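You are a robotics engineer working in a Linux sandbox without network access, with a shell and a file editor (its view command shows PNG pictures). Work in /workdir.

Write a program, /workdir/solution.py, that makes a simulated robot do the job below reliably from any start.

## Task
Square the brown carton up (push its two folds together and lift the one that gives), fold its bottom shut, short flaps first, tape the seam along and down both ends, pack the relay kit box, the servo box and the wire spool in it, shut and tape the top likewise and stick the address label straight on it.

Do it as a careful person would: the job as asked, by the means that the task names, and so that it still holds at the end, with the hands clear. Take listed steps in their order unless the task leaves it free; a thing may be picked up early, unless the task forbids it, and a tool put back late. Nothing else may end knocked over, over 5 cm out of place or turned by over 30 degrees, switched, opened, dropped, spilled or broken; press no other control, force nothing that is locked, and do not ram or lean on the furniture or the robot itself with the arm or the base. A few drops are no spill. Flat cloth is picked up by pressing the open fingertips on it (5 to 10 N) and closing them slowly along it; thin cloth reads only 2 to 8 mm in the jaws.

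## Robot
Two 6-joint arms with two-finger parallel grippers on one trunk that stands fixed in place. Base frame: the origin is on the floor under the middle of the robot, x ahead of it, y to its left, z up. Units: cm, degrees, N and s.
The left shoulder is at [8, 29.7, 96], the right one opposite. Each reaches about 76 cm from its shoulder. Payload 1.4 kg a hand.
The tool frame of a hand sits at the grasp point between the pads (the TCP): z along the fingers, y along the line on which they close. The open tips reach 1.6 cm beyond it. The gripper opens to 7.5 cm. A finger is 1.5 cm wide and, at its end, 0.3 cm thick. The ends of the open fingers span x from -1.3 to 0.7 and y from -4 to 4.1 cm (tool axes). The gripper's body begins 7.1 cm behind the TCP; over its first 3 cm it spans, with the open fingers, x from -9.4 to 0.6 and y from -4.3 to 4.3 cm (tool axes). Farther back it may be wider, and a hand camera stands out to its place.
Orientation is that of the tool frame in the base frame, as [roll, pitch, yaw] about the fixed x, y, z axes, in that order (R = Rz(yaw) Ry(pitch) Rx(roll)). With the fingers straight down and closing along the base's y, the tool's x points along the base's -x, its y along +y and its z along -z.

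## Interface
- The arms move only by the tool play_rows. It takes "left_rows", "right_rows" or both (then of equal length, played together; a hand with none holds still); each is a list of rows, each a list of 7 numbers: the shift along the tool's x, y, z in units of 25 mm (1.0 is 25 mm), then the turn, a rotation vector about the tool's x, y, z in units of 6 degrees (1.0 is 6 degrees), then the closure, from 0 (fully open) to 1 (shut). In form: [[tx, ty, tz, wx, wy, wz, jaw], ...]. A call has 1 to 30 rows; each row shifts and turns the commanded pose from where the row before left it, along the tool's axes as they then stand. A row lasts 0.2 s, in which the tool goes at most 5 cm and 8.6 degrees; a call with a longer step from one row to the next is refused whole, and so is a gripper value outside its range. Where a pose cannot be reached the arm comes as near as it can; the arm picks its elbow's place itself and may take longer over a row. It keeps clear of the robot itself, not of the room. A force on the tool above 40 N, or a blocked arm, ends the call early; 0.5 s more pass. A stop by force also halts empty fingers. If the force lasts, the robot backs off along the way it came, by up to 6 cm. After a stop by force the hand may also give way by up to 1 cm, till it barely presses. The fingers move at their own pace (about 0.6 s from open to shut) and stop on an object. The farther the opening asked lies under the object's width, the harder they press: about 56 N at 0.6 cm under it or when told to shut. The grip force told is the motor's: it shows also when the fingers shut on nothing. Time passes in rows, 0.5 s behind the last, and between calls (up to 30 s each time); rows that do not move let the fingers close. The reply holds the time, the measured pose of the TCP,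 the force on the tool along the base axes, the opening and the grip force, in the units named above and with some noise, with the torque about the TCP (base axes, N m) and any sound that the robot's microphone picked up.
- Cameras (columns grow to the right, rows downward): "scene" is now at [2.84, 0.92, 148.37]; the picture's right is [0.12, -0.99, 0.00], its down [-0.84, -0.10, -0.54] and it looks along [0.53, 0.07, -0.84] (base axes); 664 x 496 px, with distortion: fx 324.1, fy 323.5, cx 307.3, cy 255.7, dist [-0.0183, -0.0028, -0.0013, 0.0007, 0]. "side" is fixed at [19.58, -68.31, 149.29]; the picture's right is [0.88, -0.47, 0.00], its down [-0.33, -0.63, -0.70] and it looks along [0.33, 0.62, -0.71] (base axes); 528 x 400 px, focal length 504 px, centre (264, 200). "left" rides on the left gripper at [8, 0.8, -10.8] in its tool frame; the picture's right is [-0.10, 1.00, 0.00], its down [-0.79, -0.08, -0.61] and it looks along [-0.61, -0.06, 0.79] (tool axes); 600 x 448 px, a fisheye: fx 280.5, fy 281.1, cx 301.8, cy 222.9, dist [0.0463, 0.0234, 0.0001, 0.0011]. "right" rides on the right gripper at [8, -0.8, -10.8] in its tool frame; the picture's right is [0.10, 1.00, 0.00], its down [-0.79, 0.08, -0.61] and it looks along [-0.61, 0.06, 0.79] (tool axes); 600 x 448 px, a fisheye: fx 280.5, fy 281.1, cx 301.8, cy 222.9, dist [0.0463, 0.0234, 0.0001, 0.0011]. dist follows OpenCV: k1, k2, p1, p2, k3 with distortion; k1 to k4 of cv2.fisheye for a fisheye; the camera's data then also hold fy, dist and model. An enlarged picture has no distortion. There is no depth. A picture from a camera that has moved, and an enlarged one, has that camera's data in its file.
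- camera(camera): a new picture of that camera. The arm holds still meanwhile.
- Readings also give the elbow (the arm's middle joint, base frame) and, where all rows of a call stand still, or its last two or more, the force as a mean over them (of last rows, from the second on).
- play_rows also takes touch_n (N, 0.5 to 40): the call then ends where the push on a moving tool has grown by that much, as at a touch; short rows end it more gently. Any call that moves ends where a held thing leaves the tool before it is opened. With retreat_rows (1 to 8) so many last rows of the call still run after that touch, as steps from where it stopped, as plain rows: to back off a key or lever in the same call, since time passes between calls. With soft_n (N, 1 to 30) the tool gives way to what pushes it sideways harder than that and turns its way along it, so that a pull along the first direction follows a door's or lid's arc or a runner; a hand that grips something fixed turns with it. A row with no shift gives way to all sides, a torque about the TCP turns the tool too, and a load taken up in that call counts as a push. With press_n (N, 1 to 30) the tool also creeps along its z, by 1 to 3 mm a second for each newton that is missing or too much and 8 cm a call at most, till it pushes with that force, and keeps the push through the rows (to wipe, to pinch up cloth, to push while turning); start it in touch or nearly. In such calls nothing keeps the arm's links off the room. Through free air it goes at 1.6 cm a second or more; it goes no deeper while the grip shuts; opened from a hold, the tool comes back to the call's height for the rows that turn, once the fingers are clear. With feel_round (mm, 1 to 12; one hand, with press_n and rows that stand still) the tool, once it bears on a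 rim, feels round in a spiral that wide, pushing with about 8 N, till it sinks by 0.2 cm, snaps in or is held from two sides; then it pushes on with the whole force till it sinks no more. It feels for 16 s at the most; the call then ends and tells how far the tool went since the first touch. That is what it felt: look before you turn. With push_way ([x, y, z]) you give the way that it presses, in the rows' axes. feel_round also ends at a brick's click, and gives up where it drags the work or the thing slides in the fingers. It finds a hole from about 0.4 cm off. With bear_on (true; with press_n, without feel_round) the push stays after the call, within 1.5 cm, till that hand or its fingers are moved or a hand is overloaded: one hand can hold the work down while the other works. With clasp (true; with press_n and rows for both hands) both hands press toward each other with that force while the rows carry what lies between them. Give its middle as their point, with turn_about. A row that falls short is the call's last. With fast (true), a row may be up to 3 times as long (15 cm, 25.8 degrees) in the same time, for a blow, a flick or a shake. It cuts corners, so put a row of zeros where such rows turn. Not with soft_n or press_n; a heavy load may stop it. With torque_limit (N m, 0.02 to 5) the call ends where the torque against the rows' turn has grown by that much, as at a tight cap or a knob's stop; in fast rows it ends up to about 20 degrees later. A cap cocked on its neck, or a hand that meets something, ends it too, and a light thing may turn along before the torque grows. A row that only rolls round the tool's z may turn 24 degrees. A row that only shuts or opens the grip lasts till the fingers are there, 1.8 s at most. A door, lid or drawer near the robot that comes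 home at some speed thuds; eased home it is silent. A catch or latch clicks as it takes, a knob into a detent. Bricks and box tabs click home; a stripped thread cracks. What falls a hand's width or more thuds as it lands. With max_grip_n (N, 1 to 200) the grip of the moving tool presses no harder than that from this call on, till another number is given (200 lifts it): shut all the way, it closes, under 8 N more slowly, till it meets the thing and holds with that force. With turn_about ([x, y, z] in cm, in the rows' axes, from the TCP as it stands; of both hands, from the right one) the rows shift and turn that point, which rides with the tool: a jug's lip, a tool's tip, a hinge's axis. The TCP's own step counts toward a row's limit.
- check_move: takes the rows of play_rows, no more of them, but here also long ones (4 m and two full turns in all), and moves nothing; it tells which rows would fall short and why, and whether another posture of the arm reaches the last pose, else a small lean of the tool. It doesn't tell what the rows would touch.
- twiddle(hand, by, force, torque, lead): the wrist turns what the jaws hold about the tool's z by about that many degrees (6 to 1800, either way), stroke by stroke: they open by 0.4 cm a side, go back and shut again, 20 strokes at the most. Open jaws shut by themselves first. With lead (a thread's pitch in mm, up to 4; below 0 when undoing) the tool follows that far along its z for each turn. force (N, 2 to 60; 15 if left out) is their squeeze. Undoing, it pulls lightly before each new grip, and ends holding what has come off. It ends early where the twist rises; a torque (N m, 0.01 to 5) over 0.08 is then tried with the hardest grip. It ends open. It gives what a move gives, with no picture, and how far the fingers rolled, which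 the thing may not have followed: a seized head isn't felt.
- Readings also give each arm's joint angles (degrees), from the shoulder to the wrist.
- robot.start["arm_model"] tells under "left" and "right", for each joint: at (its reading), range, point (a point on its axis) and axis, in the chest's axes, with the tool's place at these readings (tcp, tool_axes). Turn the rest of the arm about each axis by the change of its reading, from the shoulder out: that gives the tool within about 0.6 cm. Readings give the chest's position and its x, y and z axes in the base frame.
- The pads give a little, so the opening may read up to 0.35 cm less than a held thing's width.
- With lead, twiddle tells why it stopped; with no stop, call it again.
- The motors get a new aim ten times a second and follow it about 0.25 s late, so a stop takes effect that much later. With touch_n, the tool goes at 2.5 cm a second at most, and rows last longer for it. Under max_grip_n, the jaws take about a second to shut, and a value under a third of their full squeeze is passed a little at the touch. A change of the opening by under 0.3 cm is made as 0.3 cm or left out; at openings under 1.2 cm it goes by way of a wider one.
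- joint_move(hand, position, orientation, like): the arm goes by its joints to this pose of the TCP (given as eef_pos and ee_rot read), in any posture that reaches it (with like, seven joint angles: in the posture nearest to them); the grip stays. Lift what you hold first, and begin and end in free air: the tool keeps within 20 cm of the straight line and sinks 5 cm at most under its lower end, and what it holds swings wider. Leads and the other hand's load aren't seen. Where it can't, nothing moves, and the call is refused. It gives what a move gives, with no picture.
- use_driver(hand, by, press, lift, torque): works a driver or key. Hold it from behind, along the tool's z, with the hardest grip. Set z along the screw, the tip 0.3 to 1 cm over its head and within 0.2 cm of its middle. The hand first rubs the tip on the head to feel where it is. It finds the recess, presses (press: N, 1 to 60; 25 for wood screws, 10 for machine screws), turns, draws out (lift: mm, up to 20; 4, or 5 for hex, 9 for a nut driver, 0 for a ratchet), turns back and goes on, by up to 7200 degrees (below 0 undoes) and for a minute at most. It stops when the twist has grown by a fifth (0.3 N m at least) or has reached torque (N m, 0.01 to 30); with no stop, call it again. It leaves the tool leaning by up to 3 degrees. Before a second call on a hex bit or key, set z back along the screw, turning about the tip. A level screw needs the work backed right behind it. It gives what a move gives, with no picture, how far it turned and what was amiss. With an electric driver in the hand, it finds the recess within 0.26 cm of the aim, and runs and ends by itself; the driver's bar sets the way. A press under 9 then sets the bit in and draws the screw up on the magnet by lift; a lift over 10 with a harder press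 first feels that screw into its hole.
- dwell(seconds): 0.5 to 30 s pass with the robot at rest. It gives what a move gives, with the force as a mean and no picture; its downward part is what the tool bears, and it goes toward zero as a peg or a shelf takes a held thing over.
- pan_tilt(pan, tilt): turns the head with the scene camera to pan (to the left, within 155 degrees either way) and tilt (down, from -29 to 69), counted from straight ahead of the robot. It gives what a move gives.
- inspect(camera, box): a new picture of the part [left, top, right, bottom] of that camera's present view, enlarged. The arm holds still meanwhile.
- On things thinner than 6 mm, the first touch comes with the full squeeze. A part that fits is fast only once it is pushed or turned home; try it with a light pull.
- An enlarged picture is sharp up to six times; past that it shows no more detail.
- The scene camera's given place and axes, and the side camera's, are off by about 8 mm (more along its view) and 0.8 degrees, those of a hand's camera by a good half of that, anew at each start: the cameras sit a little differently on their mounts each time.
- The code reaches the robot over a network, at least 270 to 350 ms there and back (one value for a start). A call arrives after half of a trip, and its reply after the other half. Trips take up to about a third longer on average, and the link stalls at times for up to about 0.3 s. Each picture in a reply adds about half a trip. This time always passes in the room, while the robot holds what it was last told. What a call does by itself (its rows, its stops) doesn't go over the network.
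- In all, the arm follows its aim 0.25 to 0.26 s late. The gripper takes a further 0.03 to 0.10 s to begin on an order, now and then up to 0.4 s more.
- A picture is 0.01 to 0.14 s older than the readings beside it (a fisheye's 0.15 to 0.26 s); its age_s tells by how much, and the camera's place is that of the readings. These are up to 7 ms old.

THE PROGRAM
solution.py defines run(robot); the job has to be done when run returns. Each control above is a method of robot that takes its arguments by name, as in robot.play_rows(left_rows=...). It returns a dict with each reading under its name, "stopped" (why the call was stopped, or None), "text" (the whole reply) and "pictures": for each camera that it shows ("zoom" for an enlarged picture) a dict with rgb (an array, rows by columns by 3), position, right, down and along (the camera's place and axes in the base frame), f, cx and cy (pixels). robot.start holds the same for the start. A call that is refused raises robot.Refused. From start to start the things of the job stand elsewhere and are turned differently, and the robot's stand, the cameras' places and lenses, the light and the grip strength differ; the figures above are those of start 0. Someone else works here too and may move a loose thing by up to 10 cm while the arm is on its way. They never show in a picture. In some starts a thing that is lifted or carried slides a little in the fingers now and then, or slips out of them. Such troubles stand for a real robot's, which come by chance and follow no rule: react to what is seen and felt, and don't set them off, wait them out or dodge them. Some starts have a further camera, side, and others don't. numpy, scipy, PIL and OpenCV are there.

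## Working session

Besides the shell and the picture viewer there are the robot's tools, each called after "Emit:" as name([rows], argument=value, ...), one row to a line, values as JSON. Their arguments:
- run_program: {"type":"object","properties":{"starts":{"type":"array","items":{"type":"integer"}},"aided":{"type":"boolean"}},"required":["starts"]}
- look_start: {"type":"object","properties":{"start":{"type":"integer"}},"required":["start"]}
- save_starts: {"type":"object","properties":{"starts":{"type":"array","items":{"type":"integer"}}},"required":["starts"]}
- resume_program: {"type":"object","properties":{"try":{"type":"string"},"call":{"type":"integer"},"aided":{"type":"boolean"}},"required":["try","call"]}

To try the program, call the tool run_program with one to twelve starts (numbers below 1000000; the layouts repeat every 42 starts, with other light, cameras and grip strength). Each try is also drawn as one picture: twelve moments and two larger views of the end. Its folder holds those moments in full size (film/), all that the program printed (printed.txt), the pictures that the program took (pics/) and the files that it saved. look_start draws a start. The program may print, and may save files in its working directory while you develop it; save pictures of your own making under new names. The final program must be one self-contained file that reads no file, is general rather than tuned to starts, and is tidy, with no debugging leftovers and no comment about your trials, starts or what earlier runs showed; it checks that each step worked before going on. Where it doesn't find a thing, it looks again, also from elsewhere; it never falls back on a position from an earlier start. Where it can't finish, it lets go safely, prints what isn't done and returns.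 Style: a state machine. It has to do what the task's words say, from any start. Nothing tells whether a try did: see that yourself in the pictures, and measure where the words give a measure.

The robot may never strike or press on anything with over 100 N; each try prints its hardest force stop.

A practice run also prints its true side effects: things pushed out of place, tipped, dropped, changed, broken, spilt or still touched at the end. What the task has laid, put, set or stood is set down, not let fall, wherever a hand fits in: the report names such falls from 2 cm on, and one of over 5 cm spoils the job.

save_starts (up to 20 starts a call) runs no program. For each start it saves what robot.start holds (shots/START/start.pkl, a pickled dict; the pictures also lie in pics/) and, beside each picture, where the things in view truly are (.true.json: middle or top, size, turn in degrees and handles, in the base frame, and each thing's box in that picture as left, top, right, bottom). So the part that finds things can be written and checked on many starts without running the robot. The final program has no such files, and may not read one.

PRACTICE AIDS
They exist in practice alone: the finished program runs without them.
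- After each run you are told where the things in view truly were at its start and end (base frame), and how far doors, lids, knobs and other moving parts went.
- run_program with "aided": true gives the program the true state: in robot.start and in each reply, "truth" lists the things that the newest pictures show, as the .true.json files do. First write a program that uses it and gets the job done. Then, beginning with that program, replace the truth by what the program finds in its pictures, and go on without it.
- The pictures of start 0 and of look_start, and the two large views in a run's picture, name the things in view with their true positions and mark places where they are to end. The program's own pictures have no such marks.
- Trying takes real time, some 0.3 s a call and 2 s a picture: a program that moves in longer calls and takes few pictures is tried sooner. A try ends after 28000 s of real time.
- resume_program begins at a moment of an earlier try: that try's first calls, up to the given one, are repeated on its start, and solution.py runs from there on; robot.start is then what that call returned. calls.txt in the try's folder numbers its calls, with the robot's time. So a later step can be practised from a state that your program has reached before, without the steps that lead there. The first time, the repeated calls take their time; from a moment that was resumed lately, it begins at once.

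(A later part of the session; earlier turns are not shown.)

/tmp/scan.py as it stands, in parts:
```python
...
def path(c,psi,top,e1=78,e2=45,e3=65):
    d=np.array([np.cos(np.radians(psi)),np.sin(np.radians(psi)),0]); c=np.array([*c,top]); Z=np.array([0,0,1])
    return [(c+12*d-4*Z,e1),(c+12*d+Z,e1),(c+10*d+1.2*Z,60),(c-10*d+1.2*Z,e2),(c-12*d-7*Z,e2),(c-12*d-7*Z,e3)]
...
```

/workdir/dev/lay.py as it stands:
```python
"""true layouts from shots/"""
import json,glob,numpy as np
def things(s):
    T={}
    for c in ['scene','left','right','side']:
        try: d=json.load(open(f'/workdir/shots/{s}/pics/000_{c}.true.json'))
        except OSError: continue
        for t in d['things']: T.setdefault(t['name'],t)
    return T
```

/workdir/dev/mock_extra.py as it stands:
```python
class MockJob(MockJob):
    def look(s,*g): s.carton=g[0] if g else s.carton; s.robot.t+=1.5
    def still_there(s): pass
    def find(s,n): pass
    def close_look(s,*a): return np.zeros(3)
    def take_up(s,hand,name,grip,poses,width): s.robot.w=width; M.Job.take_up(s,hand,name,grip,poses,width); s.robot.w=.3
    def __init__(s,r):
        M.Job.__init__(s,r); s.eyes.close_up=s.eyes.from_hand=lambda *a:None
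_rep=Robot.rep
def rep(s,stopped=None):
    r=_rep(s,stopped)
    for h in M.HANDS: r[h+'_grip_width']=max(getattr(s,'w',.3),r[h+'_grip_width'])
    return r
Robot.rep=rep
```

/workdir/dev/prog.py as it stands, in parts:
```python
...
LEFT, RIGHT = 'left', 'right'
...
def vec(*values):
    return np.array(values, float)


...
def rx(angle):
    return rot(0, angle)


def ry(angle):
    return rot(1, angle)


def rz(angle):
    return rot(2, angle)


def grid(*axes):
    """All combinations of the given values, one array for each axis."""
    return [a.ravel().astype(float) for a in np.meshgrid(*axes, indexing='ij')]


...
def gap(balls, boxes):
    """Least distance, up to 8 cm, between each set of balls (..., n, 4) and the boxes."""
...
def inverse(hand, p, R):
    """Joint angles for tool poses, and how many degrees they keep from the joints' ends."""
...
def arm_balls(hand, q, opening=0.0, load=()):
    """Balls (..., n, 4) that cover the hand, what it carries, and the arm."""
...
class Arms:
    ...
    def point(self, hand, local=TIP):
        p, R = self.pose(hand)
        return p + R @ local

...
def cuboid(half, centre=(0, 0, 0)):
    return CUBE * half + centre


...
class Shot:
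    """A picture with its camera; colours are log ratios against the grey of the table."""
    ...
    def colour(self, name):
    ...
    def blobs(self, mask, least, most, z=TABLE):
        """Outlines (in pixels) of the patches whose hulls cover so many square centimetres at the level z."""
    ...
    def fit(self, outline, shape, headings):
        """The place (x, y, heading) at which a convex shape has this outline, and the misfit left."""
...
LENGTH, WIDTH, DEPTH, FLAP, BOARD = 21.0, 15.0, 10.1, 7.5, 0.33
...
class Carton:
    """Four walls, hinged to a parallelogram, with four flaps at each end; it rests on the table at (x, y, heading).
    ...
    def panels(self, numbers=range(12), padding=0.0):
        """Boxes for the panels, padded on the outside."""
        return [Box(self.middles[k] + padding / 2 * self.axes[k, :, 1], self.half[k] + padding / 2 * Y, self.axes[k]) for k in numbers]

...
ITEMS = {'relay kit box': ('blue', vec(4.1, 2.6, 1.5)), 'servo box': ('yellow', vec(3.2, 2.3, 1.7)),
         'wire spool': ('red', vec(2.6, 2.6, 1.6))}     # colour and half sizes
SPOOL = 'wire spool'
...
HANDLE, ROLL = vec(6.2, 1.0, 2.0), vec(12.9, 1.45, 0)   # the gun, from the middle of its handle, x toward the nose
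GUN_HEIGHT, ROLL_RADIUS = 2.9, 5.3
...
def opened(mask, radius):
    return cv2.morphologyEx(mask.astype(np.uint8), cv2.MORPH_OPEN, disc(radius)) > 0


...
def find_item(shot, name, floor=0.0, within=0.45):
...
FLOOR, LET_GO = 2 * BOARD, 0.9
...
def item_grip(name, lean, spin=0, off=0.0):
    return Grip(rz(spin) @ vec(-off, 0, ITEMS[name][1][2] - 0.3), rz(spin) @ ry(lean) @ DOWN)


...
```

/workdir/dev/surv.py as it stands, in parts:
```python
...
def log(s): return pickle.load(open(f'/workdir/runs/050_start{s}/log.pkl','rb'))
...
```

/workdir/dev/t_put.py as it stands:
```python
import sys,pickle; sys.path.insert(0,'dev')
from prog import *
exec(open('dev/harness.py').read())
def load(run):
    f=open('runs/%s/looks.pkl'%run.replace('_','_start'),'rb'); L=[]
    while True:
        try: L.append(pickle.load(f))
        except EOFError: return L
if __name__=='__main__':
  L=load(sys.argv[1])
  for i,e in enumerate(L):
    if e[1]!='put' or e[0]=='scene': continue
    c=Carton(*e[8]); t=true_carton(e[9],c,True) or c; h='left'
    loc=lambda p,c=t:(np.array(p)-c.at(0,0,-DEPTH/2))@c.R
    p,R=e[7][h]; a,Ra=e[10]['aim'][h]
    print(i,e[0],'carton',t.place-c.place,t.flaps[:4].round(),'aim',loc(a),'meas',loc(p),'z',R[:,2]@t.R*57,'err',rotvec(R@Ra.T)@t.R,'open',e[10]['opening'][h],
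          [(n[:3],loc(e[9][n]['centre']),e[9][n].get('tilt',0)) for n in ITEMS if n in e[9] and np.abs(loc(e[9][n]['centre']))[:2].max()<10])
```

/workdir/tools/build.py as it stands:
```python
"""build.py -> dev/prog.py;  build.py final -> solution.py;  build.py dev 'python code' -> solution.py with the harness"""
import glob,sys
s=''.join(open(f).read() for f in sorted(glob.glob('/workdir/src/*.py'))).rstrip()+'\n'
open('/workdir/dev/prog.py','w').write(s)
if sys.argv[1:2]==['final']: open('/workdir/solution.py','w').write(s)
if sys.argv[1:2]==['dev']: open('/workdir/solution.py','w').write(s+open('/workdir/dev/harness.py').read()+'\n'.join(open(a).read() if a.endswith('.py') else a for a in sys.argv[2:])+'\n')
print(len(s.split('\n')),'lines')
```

```bash
cd /workdir; head -22 runs/059_start11/printed.txt; echo; head -18 runs/060_start11/printed.txt; python3 dev/looks.py 059_11 | tail -12
```

```text
tape @171 t=494
go 15.5 5.0 e92 (0, 0) sd0.1 m[15.2 -0.2  5.2] T[15.1 -0.9  5.4] e92 y1 r0 c[-0.   0.1 -0.4] f[53 53]
go 15.0 -5.5 e92 (0, 0) sd0.2 m[14.7 -0.4 -5.6] T[15.  -0.7 -5.4] e92 y-1 r1 c[-0.   0.2 -0.5] f[90 86]
go 14.0 -5.5 e92 (0, 0) sd0.2 m[13.8 -0.1 -5.5] T[13.9 -1.  -5.5] e92 y2 r1 c[-0.   0.2 -0.5] f[90 86]
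go 12.0 -5.5 e92 (-7, 0) sd0.3 m[11.4 -0.1 -5.5] T[12.2 -0.6 -5.5] e91 y-1 r1 c[-0.   0.2 -0.5] f[90 86]
go 11.4 -1.0 e92 (-7, 0) sd0.3 m[10.9  0.1 -1.2] T[11.7 -0.5 -1.1] e91 y0 r1 c[-0.4  0.2 -0.8] f[90 87] rip, rip
go 10.9 -0.6 e92 (-4.4, 0) sd0.2 m[11.1  0.1 -0.6] T[11.8 -0.6 -0.6] e90 y0 r1 c[-0.3  0.2 -0.6] f[90 87]
go 10.9 -0.2 e92 (-3.8, 0) sd0.1 m[11.4  0.3 -0.1] T[12.3 -0.5 -0.1] e89 y0 r0 c[-0.   0.2 -0.4] f[90 87]
go 10.9 0.2 e92 (-3.1999999999999997, 0) sd-0.0 m[11.   0.4  0.5] T[11.7 -0.1  0.5] e90 y0 r0 c[-0.   0.2 -0.5] f[90 87] rip
go 10.9 0.6 e92 (-2.5999999999999996, 0) sd-0.1 m[10.9  0.2  1. ] T[11.6 -0.3  1. ] e90 y-3 r0 c[-0.   0.2 -0.4] f[90 87]
go 10.9 1.0 e92 (-2.5, 0) sd-0.0 m[ 9.1 -0.2  1.5] T[ 9.  -0.7  1.6] e95 y-1 r1 c[-0.   0.2 -0.4] f[90 87]
go 8.9 1.5 e90 (0, -7) sd0.2 m[ 7.9 -0.6  1.3] T[ 8.1 -1.2  1.5] e91 y0 r1 c[-0.   0.2 -0.6] f[90 87] rip
go 7.0 1.3 e86 (0, -8) sd0.3 m[ 6.6 -0.4  1. ] T[ 7.  -1.1  1.3] e86 y0 r2 c[-0.   0.2 -0.6] f[90 89] rip
go 5.0 1.0 e82 (0, -8) sd0.3 m[5.  0.1 1. ] T[ 5.4 -0.5  1.2] e81 y-1 r0 c[-0.   0.2 -0.6] f[90 89]
go 3.0 1.0 e78 (0, -8) sd0.3 m[3.2 0.1 1. ] T[ 3.7 -0.5  1.3] e76 y-1 r0 c[-0.   0.2 -0.6] f[90 90] rip
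go 1.0 1.0 e67 (0, -8) sd0.3 m[ 1.5 -0.1  0.9] T[ 1.9 -0.7  1.2] e65 y-2 r0 c[-0.   0.2 -0.6] f[90 90] rip
go -1.0 0.9 e57 (0, -8) sd0.4 m[-0.4 -0.4  0.8] T[ 0.1 -1.1  1.3] e54 y-2 r0 c[-0.   0.2 -0.6] f[90 90] rip
go -3.0 0.8 e47 (0, -8) sd0.6 m[-2.2 -0.5  0.8] T[-1.6 -1.   1.2] e43 y-1 r1 c[-0.   0.2 -0.6] f[90 90] rip
go -5.0 0.8 e37 (0, -8) sd0.7 m[-4.3 -0.3  0.7] T[-3.8 -1.   1.3] e33 y-1 r1 c[-0.   0.2 -0.6] f[90 90] rip, rip
go -7.0 0.7 e27 (0, -8) sd0.7 m[-6.3 -0.   0.7] T[-5.7 -0.8  1.4] e22 y-1 r0 c[-0.   0.2 -0.6] f[90 90] rip
go -8.0 0.7 e27 (0, -8) sd0.5 m[-7.6  0.5  0.7] T[-7.1 -0.2  1.3] e23 y-1 r0 c[-0.   0.2 -0.6] f[90 90]
go -8.5 0.7 e27 (0, -8) sd0.3 m[-8.3  0.5  0.7] T[-7.7 -0.2  1.3] e23 y0 r0 c[-0.   0.2 -0.6] f[90 90] rip

tape @172 t=494
go 15.5 5.0 e92 (0, 0) sd0.1 m[15.2 -0.2  5.2] T[15.1 -0.9  5.4] e92 y1 r0 c[-0.   0.1 -0.4] f[53 53]
go 15.0 -5.5 e92 (0, 0) sd0.2 m[14.6 -0.4 -5.6] T[15.  -0.8 -5.4] e92 y0 r1 c[ 0.   0.2 -0.7] f[90 86]
go 14.0 -5.5 e92 (0, 0) sd0.3 m[13.8 -0.1 -5.5] T[14.  -0.7 -5.5] e92 y-1 r1 c[ 0.   0.2 -0.7] f[90 86]
go 12.0 -5.5 e92 (-7, 0) sd0.3 m[11.4 -0.1 -5.5] T[12.  -0.7 -5.4] e92 y0 r1 c[ 0.   0.2 -0.8] f[90 86]
go 11.4 -1.5 e92 (-7, 0) sd0.3 m[11.   0.2 -1.7] T[12.  -0.3 -1.8] e90 y-1 r0 c[-0.3  0.2 -1. ] f[90 86] rip
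go 11.0 -1.2 e92 (-5, 0) sd0.2 m[11.1  0.1 -1.2] T[11.9 -0.5 -1.3] e90 y0 r0 c[-0.3  0.2 -1. ] f[90 86] rip
go 11.0 -0.9 e92 (-5, 0) sd0.2 m[11.1  0.1 -1. ] T[11.9 -0.5 -0.9] e90 y0 r0 c[-0.3  0.2 -1. ] f[90 86]
go 11.0 -0.6 e92 (-5, 0) sd0.1 m[11.1  0.1 -0.7] T[12.  -0.3 -0.7] e90 y-3 r1 c[-0.3  0.2 -1. ] f[90 86]
go 11.0 -0.3 e92 (-5, 0) sd0.1 m[11.1  0.  -0.3] T[12.  -0.3 -0.3] e90 y-3 r1 c[-0.3  0.2 -1. ] f[90 86]
go 11.0 0.0 e92 (-5, 0) sd0.1 m[11.1  0.1  0.1] T[11.6 -0.2  0.4] e91 y-1 r0 c[-0.1  0.3 -0.4] f[90 86]
go 11.0 0.3 e92 (-5, 0) sd0.0 m[10.8  0.2  0.6] T[11.5 -0.5  0.7] e91 y0 r0 c[-0.1  0.3 -0.4] f[90 86]
go 11.0 0.6 e92 (-5, 0) sd0.0 m[10.7  0.1  0.8] T[11.5 -0.6  0.9] e91 y0 r0 c[-0.1  0.3 -0.4] f[90 86]
go 11.0 0.9 e92 (-5, 0) sd0.2 m[ 7.5 -0.5  1.6] T[ 6.5 -1.7  1.6] e99 y2 r1 c[-0.1  0.3 -0.4] f[90 87]
go 7.0 1.6 e90 (0, -6) sd0.7 m[ 5.1 -1.4  1. ] T[ 5.4 -1.9  1.2] e92 y-2 r3 c[-0.1  0.3 -0.4] f[90 87]
go 3.0 1.0 e78 (0, -7) sd0.7 m[ 4.  -0.1  0.8] T[ 4.5 -0.9  1.2] e75 y-3 r1 c[-0.1  1.3 -0.5] f[90 87]
go -2.0 0.8 e52 (0, -7) sd0.7 m[-1.7  0.1  0.8] T[-1.1 -0.6  1.2] e49 y-2 r0 c[-0.1  1.2 -0.4] f[90 90] snap, rip, rip
go -7.0 1.3 e27 (0, -8) sd0.6 m[-7.   0.3  0.7] T[-6.6 -0.6  1.3] e24 y-1 r1 c[-0.1  1.2 -0.4] f[90 90]
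059_11 0:tape@176H 1:tape@178W 2:tape@179 3:tape@182W 4:tape@183 5:tape@186 6:tape@265 7:fetch_gun@266
```

```bash
cd /workdir; python3 dev/looks.py 059_11:0,2,5,6 2
```

```text
(no output)
```

View /workdir/view/m.png

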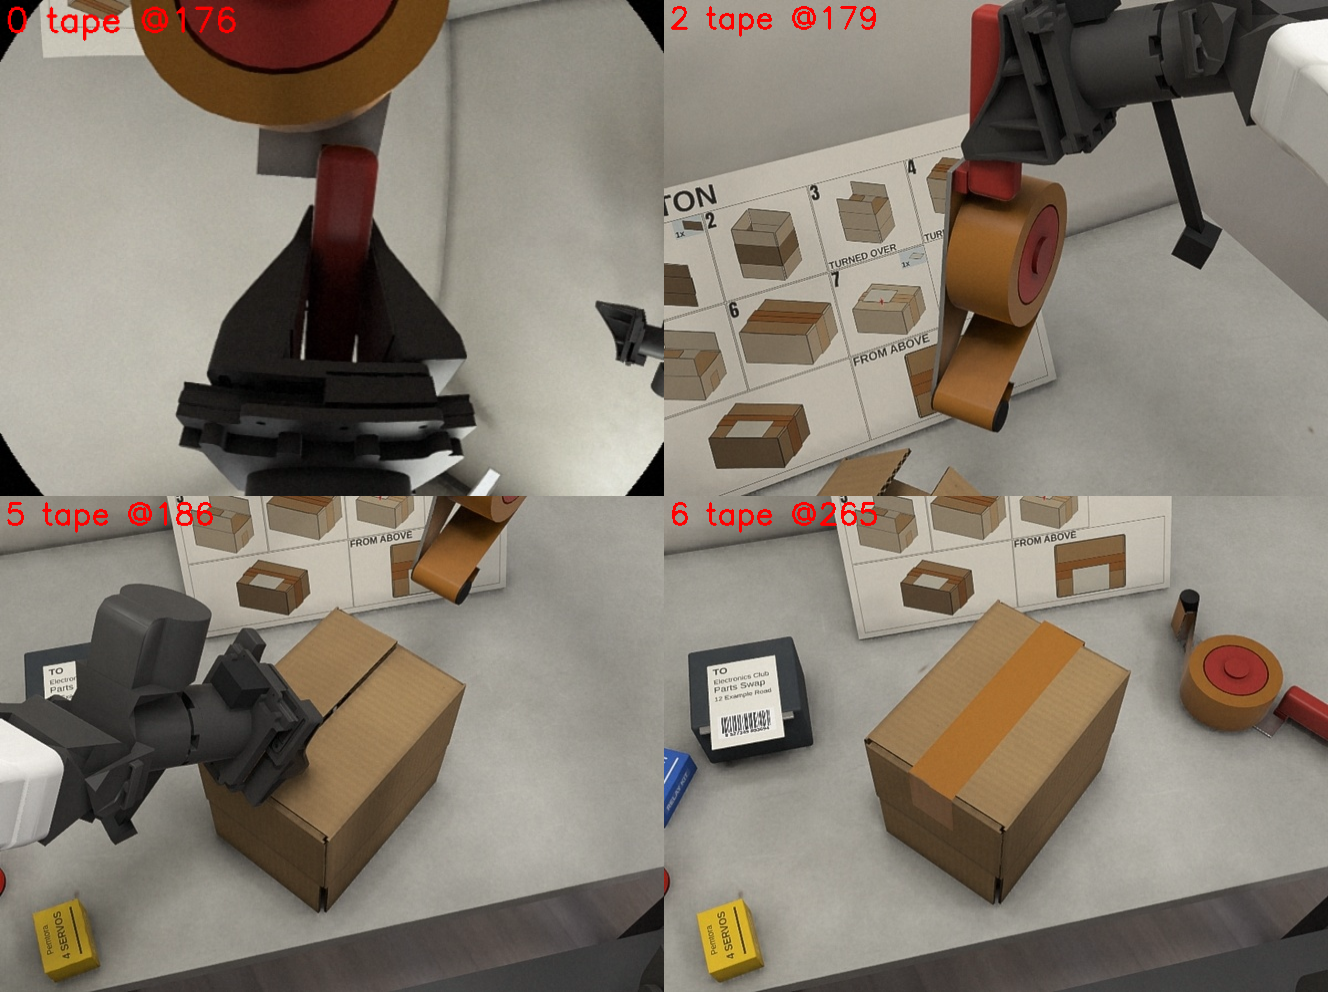

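```bash
cd /workdir
cat src/e_fit.py; cat dev/mock2.py
```

```text
# ---------------------------------------------------------------- seeing how the carton stands

RIM = np.array([(a, 0, b) if k else (b, 0, a) for k in (0, 1) for b in (-1, 1) for a in np.linspace(-0.88, 0.88, 7)])
RIM_WAYS = np.repeat([Z, X], len(RIM) // 2, 0)


class CartonFit:
    """Rates how well a carton explains a picture, by the card within its outline and the contrast along its edges."""

    def __init__(self, shot, near):
        self.shot = shot
        self.scale = scale = shot.scale(near)
        self.shrink = min(1.0, 4 / scale)
        vote = np.where(shot.colour('card') | shot.colour('tape'), 1.0, -1.0) * shot.free
        self.vote = cv2.resize(vote, None, fx=self.shrink, fy=self.shrink, interpolation=cv2.INTER_AREA)
        self.cell = 1 / (self.shrink * scale) ** 2
        slopes = np.array([np.gradient(cv2.GaussianBlur(image, (0, 0), 0.05 * scale))[::-1]
                           for image in (shot.light, shot.red - shot.blue)]) * scale
        across = np.linalg.norm(np.einsum('dk,cdvu->kcvu', DIRECTIONS[:, :24:3], slopes), axis=1)
        across = across / (across + 0.5)
        self.contrast = np.array([cv2.GaussianBlur((across[k] - 0.5 * across[k - 4] - 0.1) * shot.free, (0, 0), 0.15 * scale)
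                                  for k in range(8)])

    def outline(self, carton):
        mask = np.zeros(self.vote.shape, np.uint8)
        pixels = np.clip((self.shot.pixels(carton.points) + 0.5) * self.shrink - 0.5, -2000, 2000)
        for corners in np.round(16 * pixels).astype(np.int32):
            cv2.fillConvexPoly(mask, cv2.convexHull(corners), 1, shift=4)
        return mask

    def area_score(self, carton):
        return self.cell * self.vote[self.outline(carton) > 0].sum()

    def edges(self, carton):
        """The contrast at the points of the panels' rims that are in sight, and the length that each point stands for.

        Rims that fall together in the picture share their length."""
        turned = np.swapaxes(carton.axes, 1, 2)
        points = (carton.middles[:, None] + (RIM * carton.half[:, None]) @ turned).reshape(-1, 3)
        ways, lengths = (RIM_WAYS @ turned).reshape(-1, 3), (carton.half @ RIM_WAYS.T).ravel() / 3.5
        local = (points - carton.middles[:, None]) @ carton.axes
        eye = (self.shot.origin - carton.middles[:, None]) @ carton.axes
        share = local[..., 1] / (local[..., 1] - eye[..., 1] + 1e-9)
        through = np.abs(local + share[..., None] * (eye - local))[..., ::2] < carton.half[:, None, ::2]
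        seen = ~((share > 0.003) & (share < 1) & through.all(-1)).any(0) & self.shot.shows(points)
        pixels = self.shot.pixels(points[seen])
        ways = (self.shot.pixels(points[seen] + ways[seen]) - pixels) @ (1, 1j) / self.scale + 1e-9
        lengths, ways, spots = lengths[seen] * np.abs(ways), ways / np.abs(ways), pixels @ (1, 1j) / self.scale
        apart = (spots - spots[:, None]) / ways[:, None]
        common = np.clip((lengths + lengths[:, None]) / 2 - np.abs(apart.real), 0, np.minimum(lengths, lengths[:, None]))
        common *= np.maximum(1 - (apart.imag / 0.7) ** 2, 0) * np.maximum(1 - 10 * (ways / ways[:, None]).imag ** 2, 0)
        normal = np.round(np.angle(ways) / np.pi * 8 + 4) % 8
        return ndimage.map_coordinates(self.contrast, [normal, pixels[:, 1], pixels[:, 0]], order=1), lengths ** 2 / common.sum(1)

    def score(self, carton):
        contrast, lengths = self.edges(carton)
        return self.area_score(carton) + 1.5 * contrast @ lengths

    def centred(self, carton):
        """The carton, slid to where its outline covers the most card."""
        mask = self.outline(carton)
        left, top, width, height = cv2.boundingRect(mask)
        if min(width, height) < 4:
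            return carton
        reach = int(14 / np.sqrt(self.cell))
        vote = np.pad(self.vote, reach).astype(np.float32)[top:top + height + 2 * reach, left:left + width + 2 * reach]
        by = cv2.minMaxLoc(cv2.matchTemplate(vote, mask[top:top + height, left:left + width].astype(np.float32), cv2.TM_CCORR))[3]
        pixel = self.shot.pixels(carton.centre) + (np.array(by) - reach) / self.shrink
        return carton.but(place=np.r_[self.shot.ground(pixel, carton.centre[2]), carton.place[2]])

    def refined(self, carton, steps, flaps=(), rigid=False):
        """Climbs to the best fit, by steps of the given sizes (cm); only the named flaps may move."""
        moves = np.eye(12)[:4] * vec(1, 1, 5, 7, *[0] * 8)
        if carton.tilt == 0:
            moves = np.vstack([moves, moves[2] - 0.7 * moves[3]])
        else:
            moves = np.vstack([moves, moves[3] + np.r_[-0.9 * sin(carton.corner) * carton.R[:2, 0], np.zeros(10)]])
        moves = np.vstack([moves[:3] if rigid or carton.corner < 5 else moves, 10 * np.eye(12)[[4 + k for k in flaps]]])
        state, best = np.r_[carton.place, carton.corner, carton.flaps], self.score(carton)
        for step in steps:
            for _ in range(12):
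                before = best
                for move in np.vstack([moves, -moves]):
                    new = state + step * move
                    trial = carton.but(place=new[:3], corner=max(new[3], 2), flaps=new[4:])
                    score = self.score(trial)
                    if score > best:
                        state, best, carton = new, score, trial
                if best < before + 0.05:
                    break
        return carton

    def best(self, guess, flaps=(), rigid=False):
        """The fit that a guess leads to, with the named flaps free to stand at any angle."""
        starts = [guess] + [self.centred(guess.but(place=guess.place + a * Z)) for a in (-25, -12, 0, 12, 25)]
        carton = self.refined(max(starts, key=self.area_score), (1.5, 0.6), (), rigid)
        for _ in range(2):
            for k in flaps:
                angles = np.arange(-40, 92 if k in LONG else 130, 3.0)
                carton = max((carton.folded([k], a) for a in angles), key=self.score)
            carton = self.refined(carton, (0.8, 0.3, 0.12), flaps, rigid)
        return carton

    def doubt(self, carton):
        """The share of a band along the outline that shows card on the wrong side of it."""
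        mask, band = self.outline(carton), disc(1.5 / np.sqrt(self.cell))
        inner, outer = (mask > 0) & (cv2.erode(mask, band) == 0), (mask == 0) & (cv2.dilate(mask, band) > 0)
        wrong = np.maximum(-self.vote[inner], 0).sum() + 0.5 * np.maximum(self.vote[outer], 0).sum()
        return (wrong + 20) / (np.abs(self.vote[inner | outer]).sum() + 20)


def find_carton(shot, like):
    """The two likeliest ways in which a carton, with its flaps as they were, stands in a wide picture."""
    fit, guesses = CartonFit(shot, like.centre), []
    stances = [(tilt, like.corner) for tilt in {0, 90, like.tilt}] if like.corner > 30 else []
    if like.flaps.max() < 30:
        stances += [(90, 2), (90, 55), (0, 60)]
    for blob in shot.blobs(opened(shot.colour('card') | shot.colour('tape'), 2), 220, 3000)[:3]:
        middle = shot.ground((blob.min(0) + blob.max(0)) / 2, TABLE + 6)
        guesses += [fit.centred(like.but(place=np.r_[middle, like.place[2] + a], tilt=tilt, corner=corner))
                    for tilt, corner in stances for a in range(-90, 90, 15)]
    guesses = [fit.refined(guess, (1.5, 0.6)) for guess in sorted(guesses, key=fit.area_score)[-6:]]
    return sorted(guesses, key=fit.score)[:-3:-1]


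"""kinematic dry run of solution.py (dev build) on layouts: python3 dev/mock2.py STATE s1 s2 ..."""
import sys,os,tempfile,time,types,io,contextlib
sys.path.insert(0,'/workdir/dev')
import layouts
import numpy as np
M=types.ModuleType('sol'); exec(compile(open('/workdir/solution.py').read(),'/workdir/solution.py','exec'),M.__dict__)
from scipy.spatial.transform import Rotation
class Robot:
    class Refused(Exception): pass
    def __init__(s):
        s.P={h:M.forward(h,M.RAISED)[2:] for h in M.HANDS}; s.j={h:0 for h in M.HANDS}; s.t=0; s.start=s.rep()
    def rep(s,stopped=None):
        r=dict(time_s=s.t,stopped=stopped,text='heard: rip, snap',pictures={})
        for h in M.HANDS:
            r[h+'_eef_pos']=list(s.P[h][0]); r[h+'_ee_rot']=list(Rotation.from_matrix(s.P[h][1]).as_euler('xyz',degrees=True)); r[h+'_grip_width']=max(.3,7.5*(1-s.j[h])); r[h+'_grip_force']=0; r[h+'_force']=[0,0,0]; r[h+'_torque']=[0,0,0]
        return r
    def play_rows(s,**k):
        for h in M.HANDS:
            for w in k.get(h+'_rows',[]):
                assert np.linalg.norm(w[:3])<=2.001 and np.linalg.norm(w[3:6])<=8.6/6 and 0<=w[6]<=1,w
                p,R=s.P[h]; s.P[h]=(p+R@w[:3]*2.5,R@M.turn(np.array(w[3:6])*6)); s.j[h]=w[6]
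                m=M.inverse(h,*s.P[h])[1]
                if m<0: s.bad=min(getattr(s,'bad',0),m)
        s.t+=.8+.2*max(len(k.get(h+'_rows',[])) for h in M.HANDS)
        return s.rep()
    def dwell(s,seconds): s.t+=seconds; return s.rep()
class MockJob(M.Job):
    def look(s,expected): s.carton=expected; s.robot.t+=1.5
    def bring(s,*a,**k):
        p=M.Job.bring(s,*a,**k); print(' [%s %.1f]'%(s.carton.place.round(0),p.score),end=''); return p
if os.path.exists('/workdir/dev/mock_extra.py'): exec(open('/workdir/dev/mock_extra.py').read())
for n in map(int,sys.argv[2:]):
    job=MockJob(Robot()); r,flat=layouts.layout(n); job.room.places,job.room.edge=r.places,r.edge; job.carton=M.Carton(flat.place,90,2); job.gun_home=r.places['gun']; job.packer='right' if n==21 else 'left'
    st='square_up'; print(n,end=''); c0=time.process_time()
    for k in range(60):
        if not st or st==sys.argv[1]: break
        t0=time.process_time(); print(' |',st,end='')
        try: st=getattr(job,st)()
        except M.Failed as e: print(' FAILED',e,end=''); break
        if time.process_time()-t0>6: print(' (%.0fs)'%(time.process_time()-t0),end='')
        if getattr(job.robot,'bad',0): print(' REACH%.0f'%job.robot.bad,end=''); job.robot.bad=0
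    print('  t=%d cpu=%d'%(job.robot.t,time.process_time()-c0),flush=True)
```

```bash
cd /workdir; cat > dev/t_slot.py <<'E'
import sys; sys.path.insert(0,'dev')
from prog import *
np.set_printoptions(precision=1,suppress=True,linewidth=200)
c=Carton(vec(38,-1,-130)); hand=LEFT
for name,y in (('relay kit box',3.6),('servo box',3.0),(SPOOL,3.4)):
  half=ITEMS[name][1]
  for side in (1,-1):
   for end in (1,-1):
    rows=[]
    for lean in (0,10,20):
      best=None
      tilt,nod,x,drop=grid((0,7,14,21,28),(0,7,14),np.arange(2,5.1,.4),(0,.6,1.1))
      grip=item_grip(name,lean)
      turned=c.R@rx(side*tilt)@rz(90+90*end)@ry(nod)
      local=np.stack([end*x,side*y+0*x,FLOOR+drop-DEPTH/2+np.abs(turned[...,2,:])@half],-1)
      p=c.centre+local@c.R.T+turned@grip.at; q,sp=inverse(hand,p,turned@grip.R)
      b=arm_balls(hand,q,2*half[1]+.9)
      fw=gap(b[:,:22],c.panels([0,2,4,6],6)); fs=gap(b[:,:22],c.panels([1,3,5,7],6)); ol=gap(b[:,22:],c.panels([0,2,4,6],6)); os_=gap(b[:,22:],c.panels([1,3,5,7],6))
      s=np.minimum.reduce([fw+1.5,fs,ol,os_,sp/6])-drop/4-nod/40
      k=s.argmax(); rows.append('L%d s%.1f t%d n%d x%.1f d%.1f [%.1f %.1f %.1f %.1f j%d]'%(lean,s[k],tilt[k],nod[k],x[k],drop[k],fw[k],fs[k],ol[k],os_[k],sp[k]))
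    print(name[:3],side,end,*rows,sep=' | ')
E
python3 tools/build.py; python3 dev/t_slot.py
```

```text
2121 lines
rel | 1 | 1 | L0 s0.4 t21 n14 x2.4 d0.6 [0.2 2.3 1.8 0.9 j31] | L10 s0.8 t21 n7 x2.8 d1.1 [0.0 2.7 1.7 1.2 j32] | L20 s0.7 t28 n0 x3.2 d1.1 [0.5 3.1 1.0 1.1 j32]
rel | 1 | -1 | L0 s0.4 t21 n14 x2.4 d0.6 [0.2 2.3 1.8 0.9 j40] | L10 s0.8 t21 n7 x2.8 d1.1 [0.0 2.7 1.6 1.2 j40] | L20 s0.5 t28 n0 x3.6 d1.1 [0.5 3.5 1.0 0.8 j40]
rel | -1 | 1 | L0 s-0.8 t7 n14 x4.8 d1.1 [-1.2 4.7 -0.1 0.2 j19] | L10 s-0.7 t0 n0 x2.4 d0.0 [-1.8 2.9 -0.7 -0.6 j30] | L20 s-0.7 t0 n0 x3.2 d0.0 [-1.8 3.1 -0.7 0.1 j33]
rel | -1 | -1 | L0 s-0.8 t7 n14 x2.0 d1.1 [-1.2 1.9 -0.2 0.0 j14] | L10 s-0.7 t0 n0 x2.4 d0.0 [-1.9 2.9 -0.7 -0.6 j30] | L20 s-0.7 t7 n0 x3.6 d0.0 [-1.3 3.5 -0.7 -0.4 j18]
ser | 1 | 1 | L0 s0.5 t14 n14 x2.8 d1.1 [0.4 2.7 1.6 1.2 j31] | L10 s0.8 t21 n7 x2.8 d0.6 [1.0 2.7 2.0 1.1 j32] | L20 s1.0 t21 n0 x3.2 d1.1 [0.8 3.1 1.6 1.3 j32]
ser | 1 | -1 | L0 s0.5 t14 n14 x2.8 d1.1 [0.4 2.7 1.5 1.2 j38] | L10 s0.8 t21 n7 x2.8 d0.6 [1.0 2.7 1.8 1.1 j41] | L20 s0.8 t21 n0 x3.6 d1.1 [0.8 3.5 1.4 1.1 j40]
ser | -1 | 1 | L0 s-0.4 t0 n14 x2.8 d0.0 [-0.9 2.7 -0.1 0.5 j30] | L10 s-0.2 t0 n0 x2.0 d0.0 [-0.9 2.5 -0.1 -0.2 j30] | L20 s-0.1 t0 n0 x3.2 d0.0 [-0.9 3.1 -0.1 0.1 j32]
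ser | -1 | -1 | L0 s-0.4 t0 n14 x2.4 d0.0 [-0.9 2.3 -0.1 0.1 j26] | L10 s-0.2 t0 n0 x2.0 d0.0 [-1.0 2.5 -0.1 -0.2 j28] | L20 s-0.1 t0 n0 x4.0 d0.0 [-0.9 3.9 -0.1 -0.0 j28]
wir | 1 | 1 | L0 s0.4 t14 n14 x2.4 d1.1 [-0.3 2.3 1.2 1.0 j31] | L10 s0.8 t21 n7 x2.8 d1.1 [0.3 2.7 1.9 1.2 j32] | L20 s1.0 t21 n0 x3.2 d1.1 [0.1 3.1 1.3 1.2 j32]
wir | 1 | -1 | L0 s0.4 t14 n14 x2.4 d1.1 [-0.3 2.3 1.1 1.0 j38] | L10 s0.8 t21 n7 x2.8 d1.1 [0.3 2.7 1.8 1.2 j40] | L20 s0.7 t21 n0 x3.6 d1.1 [0.1 3.5 1.0 1.0 j40]
wir | -1 | 1 | L0 s-0.8 t0 n14 x2.0 d0.0 [-1.6 1.9 -0.5 0.5 j31] | L10 s-0.5 t0 n0 x2.0 d0.0 [-1.6 2.5 -0.5 -0.2 j30] | L20 s-0.5 t0 n0 x3.2 d0.0 [-1.6 3.1 -0.5 0.1 j33]
wir | -1 | -1 | L0 s-0.8 t0 n14 x2.0 d0.0 [-1.6 1.9 -0.5 -0.5 j27] | L10 s-0.5 t0 n0 x2.0 d0.0 [-1.7 2.5 -0.5 -0.2 j29] | L20 s-0.5 t0 n0 x4.0 d0.0 [-1.6 3.9 -0.5 -0.0 j29]
```

```bash
cd /workdir
python3 dev/looks.py 058_11; python3 dev/looks.py 058_11:5,7,23,28,36,50 3
```

```text
058_11 0:fold_long@122 1:fold_long@129 2:fold_long@131 3:fold_long@148 4:fetch_gun@151 5:fetch_gun@153H 6:fetch_gun@163 7:fetch_gun@165H 8:tape@174H 9:tape@176W 10:tape@177 11:tape@180W 12:tape@181 13:tape@184 14:tape@232 15:turn_over@235 16:turn_over@240 17:turn_over@242 18:turn_over@248 19:stand_up@251 20:stand_up@258 21:pick@261W 22:pick@262 23:shift@265H 24:pick@275 25:pick@278W 26:pick@279 27:pick@286 28:pick@288H 29:put@294 30:put@295H 31:put@298H 32:put@301H 33:put@303 34:pick@306W 35:pick@307 36:pick@309H 37:put@316W 38:put@317 39:put@318H 40:put@321H 41:put@324H 42:put@326 43:pick@329W 44:pick@330 45:pick@332H 46:put@339W 47:put@340 48:put@341H 49:put@344H 50:put@347H 51:put@349 52:fold_short@353 53:fold_short@362 54:fold_short@363
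```

View /workdir/view/m.png

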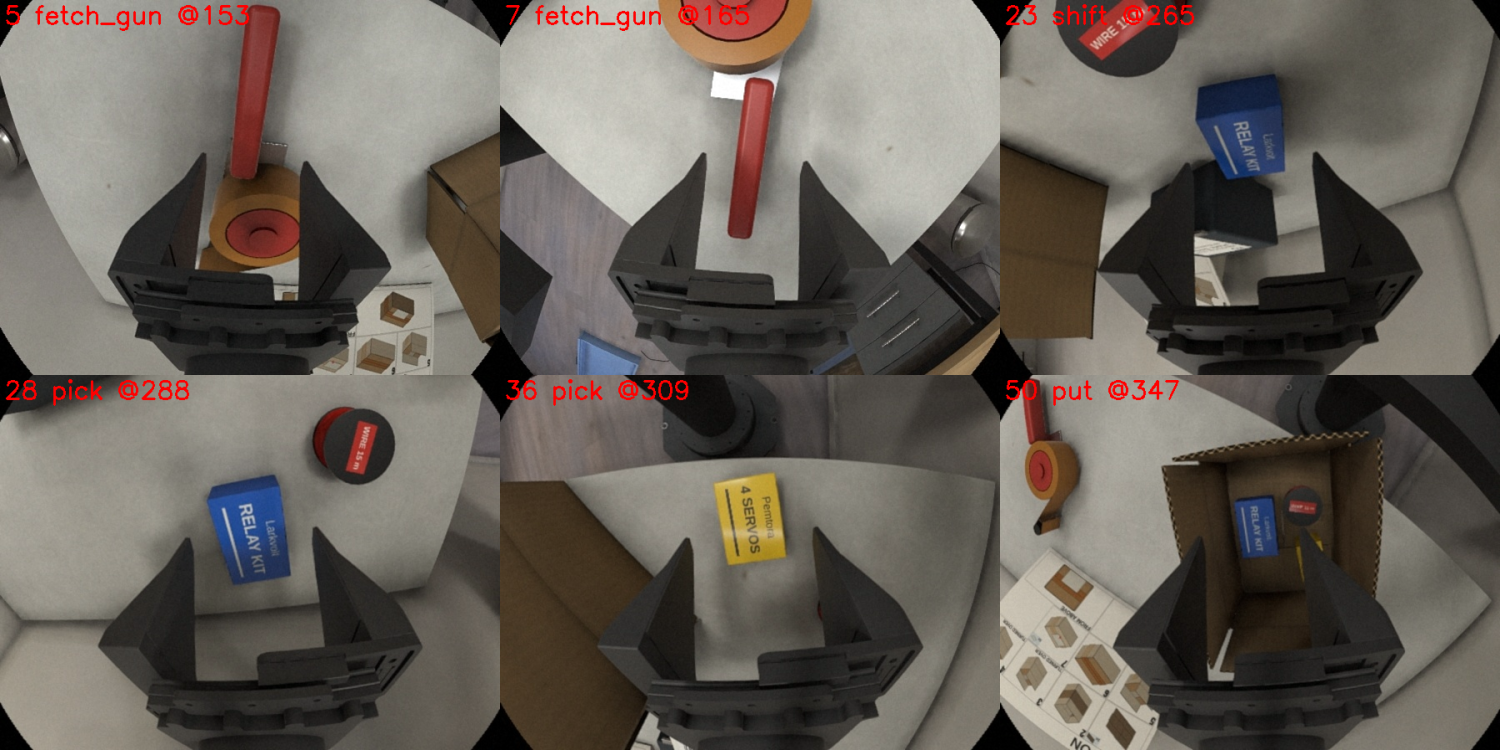

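```bash
cd /workdir; cat > dev/t_close.py <<'E'
import sys; sys.path.insert(0,'dev')
from t_put import *
def shot_of(e):
    pic=dict(e[2]); pic['rgb']=cv2.imdecode(pic['rgb'],1)
    return Shot(pic) if e[0]=='hand' else Shot(pic,e[3],e[4],e[5]+vec(0,0,0,.8))
if __name__=='__main__':
  L=load('058_11')
  for i,name in ((5,'gun'),(7,'gun'),(23,'relay kit box'),(28,'relay kit box'),(36,'servo box'),(45,SPOOL),(28,SPOOL)):
    e=L[i]; s=shot_of(e); T=e[9]
    if name=='gun':
        t=T['red tape gun']; true=np.r_[t['handles'][0][:2],t['yaw']+4]
        print(i,e[6][name],true,[s.fit(b,cuboid(HANDLE,GUN_HEIGHT*Z),[e[6][name][2]]) for b in s.blobs(opened(s.colour('red'),2),20,200)])
    else:
        t=T[name]; true=np.r_[t['centre'][:2],t['yaw']]
        print(i,e[6][name],true,find_item(s,name))
  for i in (32,41,50):
    e=L[i]; s=shot_of(e)
    for name in ITEMS:
        if name in e[9]: print(i,name,e[9][name]['centre'],e[9][name]['yaw'],find_item(s,name,FLOOR,1.0))
E
python3 dev/t_close.py
```

```text
5 [ 37.  -47.    7.2] [ 36.6 -47.2   6. ] [(array([ 47.1, -43.5,   3.7]), 3.146111516630126), (array([ 36.7, -47.4,   5.4]), 0.1091573032272825)]
7 [ 40.1 -52.4  38.5] [ 39.7 -52.8  37. ] [(array([ 40.4, -52.3,  36.5]), 0.09573043984919964), (array([ 51.2, -39.6,  25.5]), 3.838596009661014)]
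23 [ 50.8  24.1 151.7] [ 50.6  24.2 -28. ] [ 50.8  23.8 155.2]
28 [47.5 32.5 94.1] [47.3 32.6 94. ] [47.7 33.  99.6]
36 [30.8 17.1  8.1] [30.6 17.1  8. ] [30.3 16.9 12.7]
45 [ 39.4  25.9 117.5] [39.3 26.  77. ] [39.  25.8 61.1]
28 [39.6 25.8 82.5] [39.3 26.  77. ] [ 40.3  25.6 106.2]
32 relay kit box [40.0, -4.5, 76.1] 42.0 [40.2 -5.7 48. ]
32 servo box [30.6, 17.1, 75.7] 8.0 [28.7 15.1 13. ]
32 wire spool [39.3, 26.0, 75.6] 77.0 [ 48.4 -54.3  12.5]
41 relay kit box [39.1, -4.1, 76.1] 38.0 [39.6 -5.3 42.8]
41 servo box [38.7, 4.6, 77.0] -131.0 [38.5  3.8 50.1]
41 wire spool [39.3, 26.0, 75.6] 77.0 [37.9 24.2 37.5]
50 relay kit box [39.0, -3.5, 76.1] 37.0 [39.2 -4.1 42.7]
50 servo box [38.8, 5.5, 77.0] -134.0 None
50 wire spool [33.1, 0.1, 76.3] 116.0 [ 55.2 -48.5 -17.5]
```

```bash
cd /workdir; ls shots | wc -l; ls shots/9 shots/9/pics; ls runs/051_start9; cat dev/t_static.py; cat dev/layouts.py; cat src/f_calibrate.py
```

```text
44
shots/9:
pics
start.pkl

shots/9/pics:
000_left.json
000_left.png
000_left.true.json
000_right.json
000_right.png
000_right.true.json
000_scene.json
000_scene.png
000_scene.true.json
000_side.json
000_side.png
000_side.true.json
calls.txt
film
film.png
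log.pkl
pics
printed.txt
solution.py
import sys; sys.path[:0]=['/workdir/dev']
from surv import *
np.set_printoptions(precision=2,suppress=True,linewidth=170,legacy='1.25')
ims=[]
for s in S:
    L=log(s); T=truth(s); balls=np.vstack([arm_balls(h,inverse(h,*L[0][1][h])[0],7.5) for h in HANDS])+vec(0,0,0,.8)
    shot=Shot(L[0][3]['scene'],arms=balls); im=shot.picture['rgb'][:,:,::-1].copy(); r=Room(); im[~shot.free]//=2
    for n in ITEMS: r.places[n]=find_item(shot,n)
    r.places['label']=find_label(shot); r.places['gun']=find_gun(shot); r.places={k:v for k,v in r.places.items() if v is not None}
    known=np.zeros(im.shape[:2],bool)
    for b in r.boxes()[1:]: known|=shot.area(b.centre+(CUBE*(b.half+1.5))@b.R.T)
    p=find_flat(shot)
    if p is None: p=vec(28,-26,-132)
    c=Carton(p,90,2); known|=shot.area(c.hull().centre+(CUBE*(c.hull().half+1))@c.R.T)
    e=find_edge(shot,c.centre,known); l=find_leaflet(shot,e,known); print(s,e.round(0),l if l is None else l.round(0),T.get('leaflet',{}).get('centre'),T.get('leaflet',{}).get('yaw'))
    cv2.polylines(im,[shot.pixels(placed(np.array([(0,y,0) for y in range(-60,61,10)]),e)).astype(np.int32)],False,(0,0,255))
    if l is not None: r.places['leaflet']=l
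    for b in r.boxes()[1:]:
        if b.centre[2]<79: cv2.polylines(im,[cv2.convexHull(shot.pixels(b.centre+(CUBE*b.half)@b.R.T).astype(np.int32))],True,(0,255,0))
    ims.append(cv2.resize(im[:400,50:610],(470,336)))
cv2.imwrite('/workdir/view/m.png',np.vstack([np.hstack(ims[i:i+3]) for i in range(0,12,3)]))
"""rooms for offline planning"""
import sys; sys.path[:0]=['/workdir/dev']
from prog import *
import lay,surv
np.set_printoptions(precision=2,suppress=True,linewidth=170,legacy='1.25')
def layout(s):
    T=lay.things(s)
    if s in surv.S: T={**surv.truth(s),**T}
    r=Room()
    for n in ITEMS: r.places[n]=vec(*T[n]['centre'][:2],T[n]['yaw'])
    t=T['address label']; r.places['label']=vec(*t['centre'][:2],t['yaw']+90)
    t=T['brown carton inside']; h=t['yaw']; c=np.array(t['top'])+rz(h)@vec(7.5,4.5,0); flat=Carton(vec(c[0],c[1],h),90,2)
    th={9:40,27:40,21:-42}.get(s,0)
    n=rz(th)@X; d=min((flat.points.reshape(-1,3)@n).min()-2,min(r.places[k][:2]@n[:2] for k in ITEMS)-5); r.edge=vec(*(d*n)[:2],th)
    t=T.get('red tape gun')
    if t: g=np.array(t['centre'])-rz(t['yaw']+4)@vec(9.5,1.15,0); r.places['gun']=vec(g[0],g[1],t['yaw']+4)
    else:
        g=flat.centre+rz(th)@vec(-4,-32,0); r.places['gun']=vec(g[0],g[1],th+12)
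    l=d*n+rz(th)@vec(41,flat.centre@rz(th)@Y-10,0); r.places['leaflet']=vec(l[0],l[1],th)
    y=max((rz(-th)@vec(*p[:2],0))[1] for p in r.places.values())+14; y=max(y,(rz(-th)@vec(15,43,0))[1],(rz(-th)@vec(-15,43,0))[1]); w=rz(th)@vec(40,y,0); r.places['wall']=vec(w[0],w[1],th)
    return r,flat
def matches(first, second, usable):
    """Pixel pairs of the same features in two pictures from nearly one place."""
    u, v = np.meshgrid(np.arange(0, first.width, 1.0), np.arange(0, first.height, 1.0))
    source = second.pixels(first.origin + 85 * first.rays(np.stack([u, v], -1))).astype(np.float32)
    inside = ((source > 2) & (source < (second.width - 3, second.height - 3))).all(-1)
    images = [first.light.astype(np.float32), cv2.remap(second.light.astype(np.float32), source, None, cv2.INTER_CUBIC)]
    a, b = (np.clip(128 + 200 * (image - cv2.GaussianBlur(image, (0, 0), 6)), 0, 255).astype(np.uint8) for image in images)
    start = cv2.goodFeaturesToTrack(a, 400, 0.01, 5, mask=cv2.erode((inside & usable).astype(np.uint8), disc(9)), blockSize=5)
    if start is None:
        return np.zeros((0, 2)), np.zeros((0, 2))
    end, found, _ = cv2.calcOpticalFlowPyrLK(a, b, start, None, winSize=(13, 13), maxLevel=2)
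    back, found_back, _ = cv2.calcOpticalFlowPyrLK(b, a, end, None, winSize=(13, 13), maxLevel=2)
    good = (found & found_back)[:, 0].astype(bool) & (np.abs(back - start).max((1, 2)) < 0.2)
    return start[good, 0].astype(float), second.pixels(first.origin + 85 * first.rays(end[good, 0].astype(float)))


def find_mount(shots, usable):
    """How the head camera sits on its mount, from pictures at several pans and tilts.

    Every feature fixes the direction in which it shifts; those that lie on the table also fix by how much."""
    pairs = [(other, *matches(shots[0], other, usable)) for other in shots[1:]]

    def misfit(mount):
        first, parts = shots[0].mounted(mount), []
        for other, here, there in pairs:
            rays = first.rays(here)
            on_table = first.origin + rays * (TABLE + 1 - first.origin[2]) / np.minimum(rays[:, 2:], -0.1)
            expected = other.mounted(mount).pixels(on_table)
            way = unit(other.pixels(on_table + rays) - expected)
            off = there - expected
            parts += [off[:, 0] * way[:, 1] - off[:, 1] * way[:, 0], 0.5 * (off * way).sum(-1)]
        return np.concatenate(parts + [0.2 * mount])

    mount = np.zeros(6)
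    for spread in (1.5, 0.3):
        mount = optimize.least_squares(misfit, mount, loss='cauchy', f_scale=spread).x
    return mount
```

```bash
cd /workdir; cat dev/surv.py; tail -25 runs/051_start9/solution.py; python3 - <<'E'
import pickle
L=pickle.load(open('runs/051_start9/log.pkl','rb'))
for e in L: print(e[0], [type(x).__name__ for x in e], list(e[3].keys()) if isinstance(e[3],dict) else '')
E
```

```text
import pickle,glob,numpy as np
S=[7,9,21,26,27,3,14,33,40,18,31,37]
def log(s): return pickle.load(open(f'/workdir/runs/050_start{s}/log.pkl','rb'))
def truth(s):
    T={}
    for e in log(s):
        for t in e[2] or []: T.setdefault(t['name'],t)
    return T
import sys; sys.path[:0]=['/workdir/tools','/workdir/dev']
import cam
from prog import *
def corners(t):
    s=np.array(t['size'])/2; G=np.array(grid((-1,1),(-1,1),(-1,1))).T*s
    return G@rz(t['yaw']).T+t['centre']
def moved(pic,v):
    p=dict(pic); R=turn(v[3:]); p['position']=pic['position']+v[:3]
    for k in('right','down','along'): p[k]=R@pic[k]
    return p
def true_cam(entries,prior=(2,2),names=('relay kit box','servo box','address label','brown carton','label feeder','wire spool')):
    def res(v):
        o=[]
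        for pic,truth in entries:
            p=moved(pic,v); H,W=pic['rgb'].shape[:2]
            for t in truth or []:
                if t['name'] in names and 'box' in t:
                    u=cam.project(p,corners(t)); b=np.r_[u.min(0),u.max(0)]; B=np.array(t['box'],float)
                    ok=(B>1)&(B<[W-2,H-2,W-2,H-2])
                    o+=list(((b-B)*ok))
        return np.r_[o,v[:3]/prior[0]*.5,v[3:]/prior[1]*.5]
    r=optimize.least_squares(res,np.zeros(6),loss='soft_l1')
    return r.x,r.fun[:-6]
def solve_cam(shot,T):
    """true mount from true things"""
    obs=[]
    for n in ITEMS:
        if n in T and n!=SPOOL:
            P=placed(item_shape(n),[*T[n]['centre'][:2],T[n]['yaw']]); B=shot.blobs(closed(shot.colour(ITEMS[n][0]),2),12,400)
            if B and find_item(shot,n) is not None and shot.shows(P).all(): obs.append((B[0],P))
    t=T['brown carton']; c=Carton(np.r_[(t['centre']+rz(t['yaw'])@[7.5,0,0])[:2],t['yaw']],90,2); P=c.points.reshape(-1,3)
    B=shot.blobs(opened(closed(shot.colour('card'),3),1),600,1300); obs.append((B[0],P))
    t=T['address label']; P=placed(cuboid(LABEL,7.5*Z),[*t['centre'][:2],t['yaw']+90]); m=shot.area(placed(cuboid(LABEL+2,7.5*Z),find_label(shot)))
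    dk=shot.blobs(opened(shot.colour('dark'),1)&shot.area(placed(cuboid(LABEL+6,4*Z),find_label(shot))),100,600)[0]; ins=cv2.fillConvexPoly(np.zeros_like(shot.light, np.uint8), cv2.convexHull(dk.astype(np.int32)), 1) > 0
    B=shot.blobs(opened(closed(ins&(shot.light>-.35),2),2),60,120,81.5); obs.append((B[0],P))
    def res(v):
        shot.mounted(v); o=[shot.misfit(b,P) for b,P in obs]
        return np.r_[np.concatenate([(x-np.median(x)*(len(P)<20)) for x,(b,P) in zip(o,obs)]),v*.3]
    r=optimize.least_squares(res,np.zeros(6),loss='soft_l1',f_scale=.15); shot.mounted(r.x)
    return r.x,[shot.misfit(b,P) for b,P in obs]
import sys; sys.path.insert(0,'/workdir/dev')
from d import *
def run(robot):
    b=Arms(robot,lambda:[]); log=[]
    def keep(tag,r):
        log.append((tag,{h:b.pose(h) for h in HANDS},r.get('truth'),r['pictures']))
    def joints(Q,jaw=None):
        q0={h:inverse(h,*b.aim[h])[0] for h in Q}
        for n in range(4,90):
            P={h:list(zip(*forward(h,np.linspace(q0[h],Q[h],n+1))[2:])) for h in Q}
            if all(steps_between(u,v,4.5,8.2)==1 for h in Q for u,v in zip(P[h],P[h][1:])): break
        ok=b.play({h:P[h][1:] for h in Q},None if jaw is None else {h:jaw for h in Q})
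    joints({h:A(0,-10,60,35,90,0) for h in HANDS})
    for pan,tilt in((0,57),(-32,62),(32,62),(0,36),(0,69)):
        r=robot.pan_tilt(pan=pan,tilt=tilt); print(list(r['pictures']),r['head pan, tilt'],r['time_s'])
        keep('%d %d'%(pan,tilt),r if r['pictures'] else robot.camera(camera='scene'))
    pickle.dump(log,open('log.pkl','wb'))
    robot.pan_tilt(pan=150,tilt=-25)
0 57 ['str', 'dict', 'list', 'dict'] ['scene']
-32 62 ['str', 'dict', 'list', 'dict'] ['scene']
32 62 ['str', 'dict', 'list', 'dict'] ['scene']
0 36 ['str', 'dict', 'list', 'dict'] ['scene']
0 69 ['str', 'dict', 'list', 'dict'] ['scene']
```

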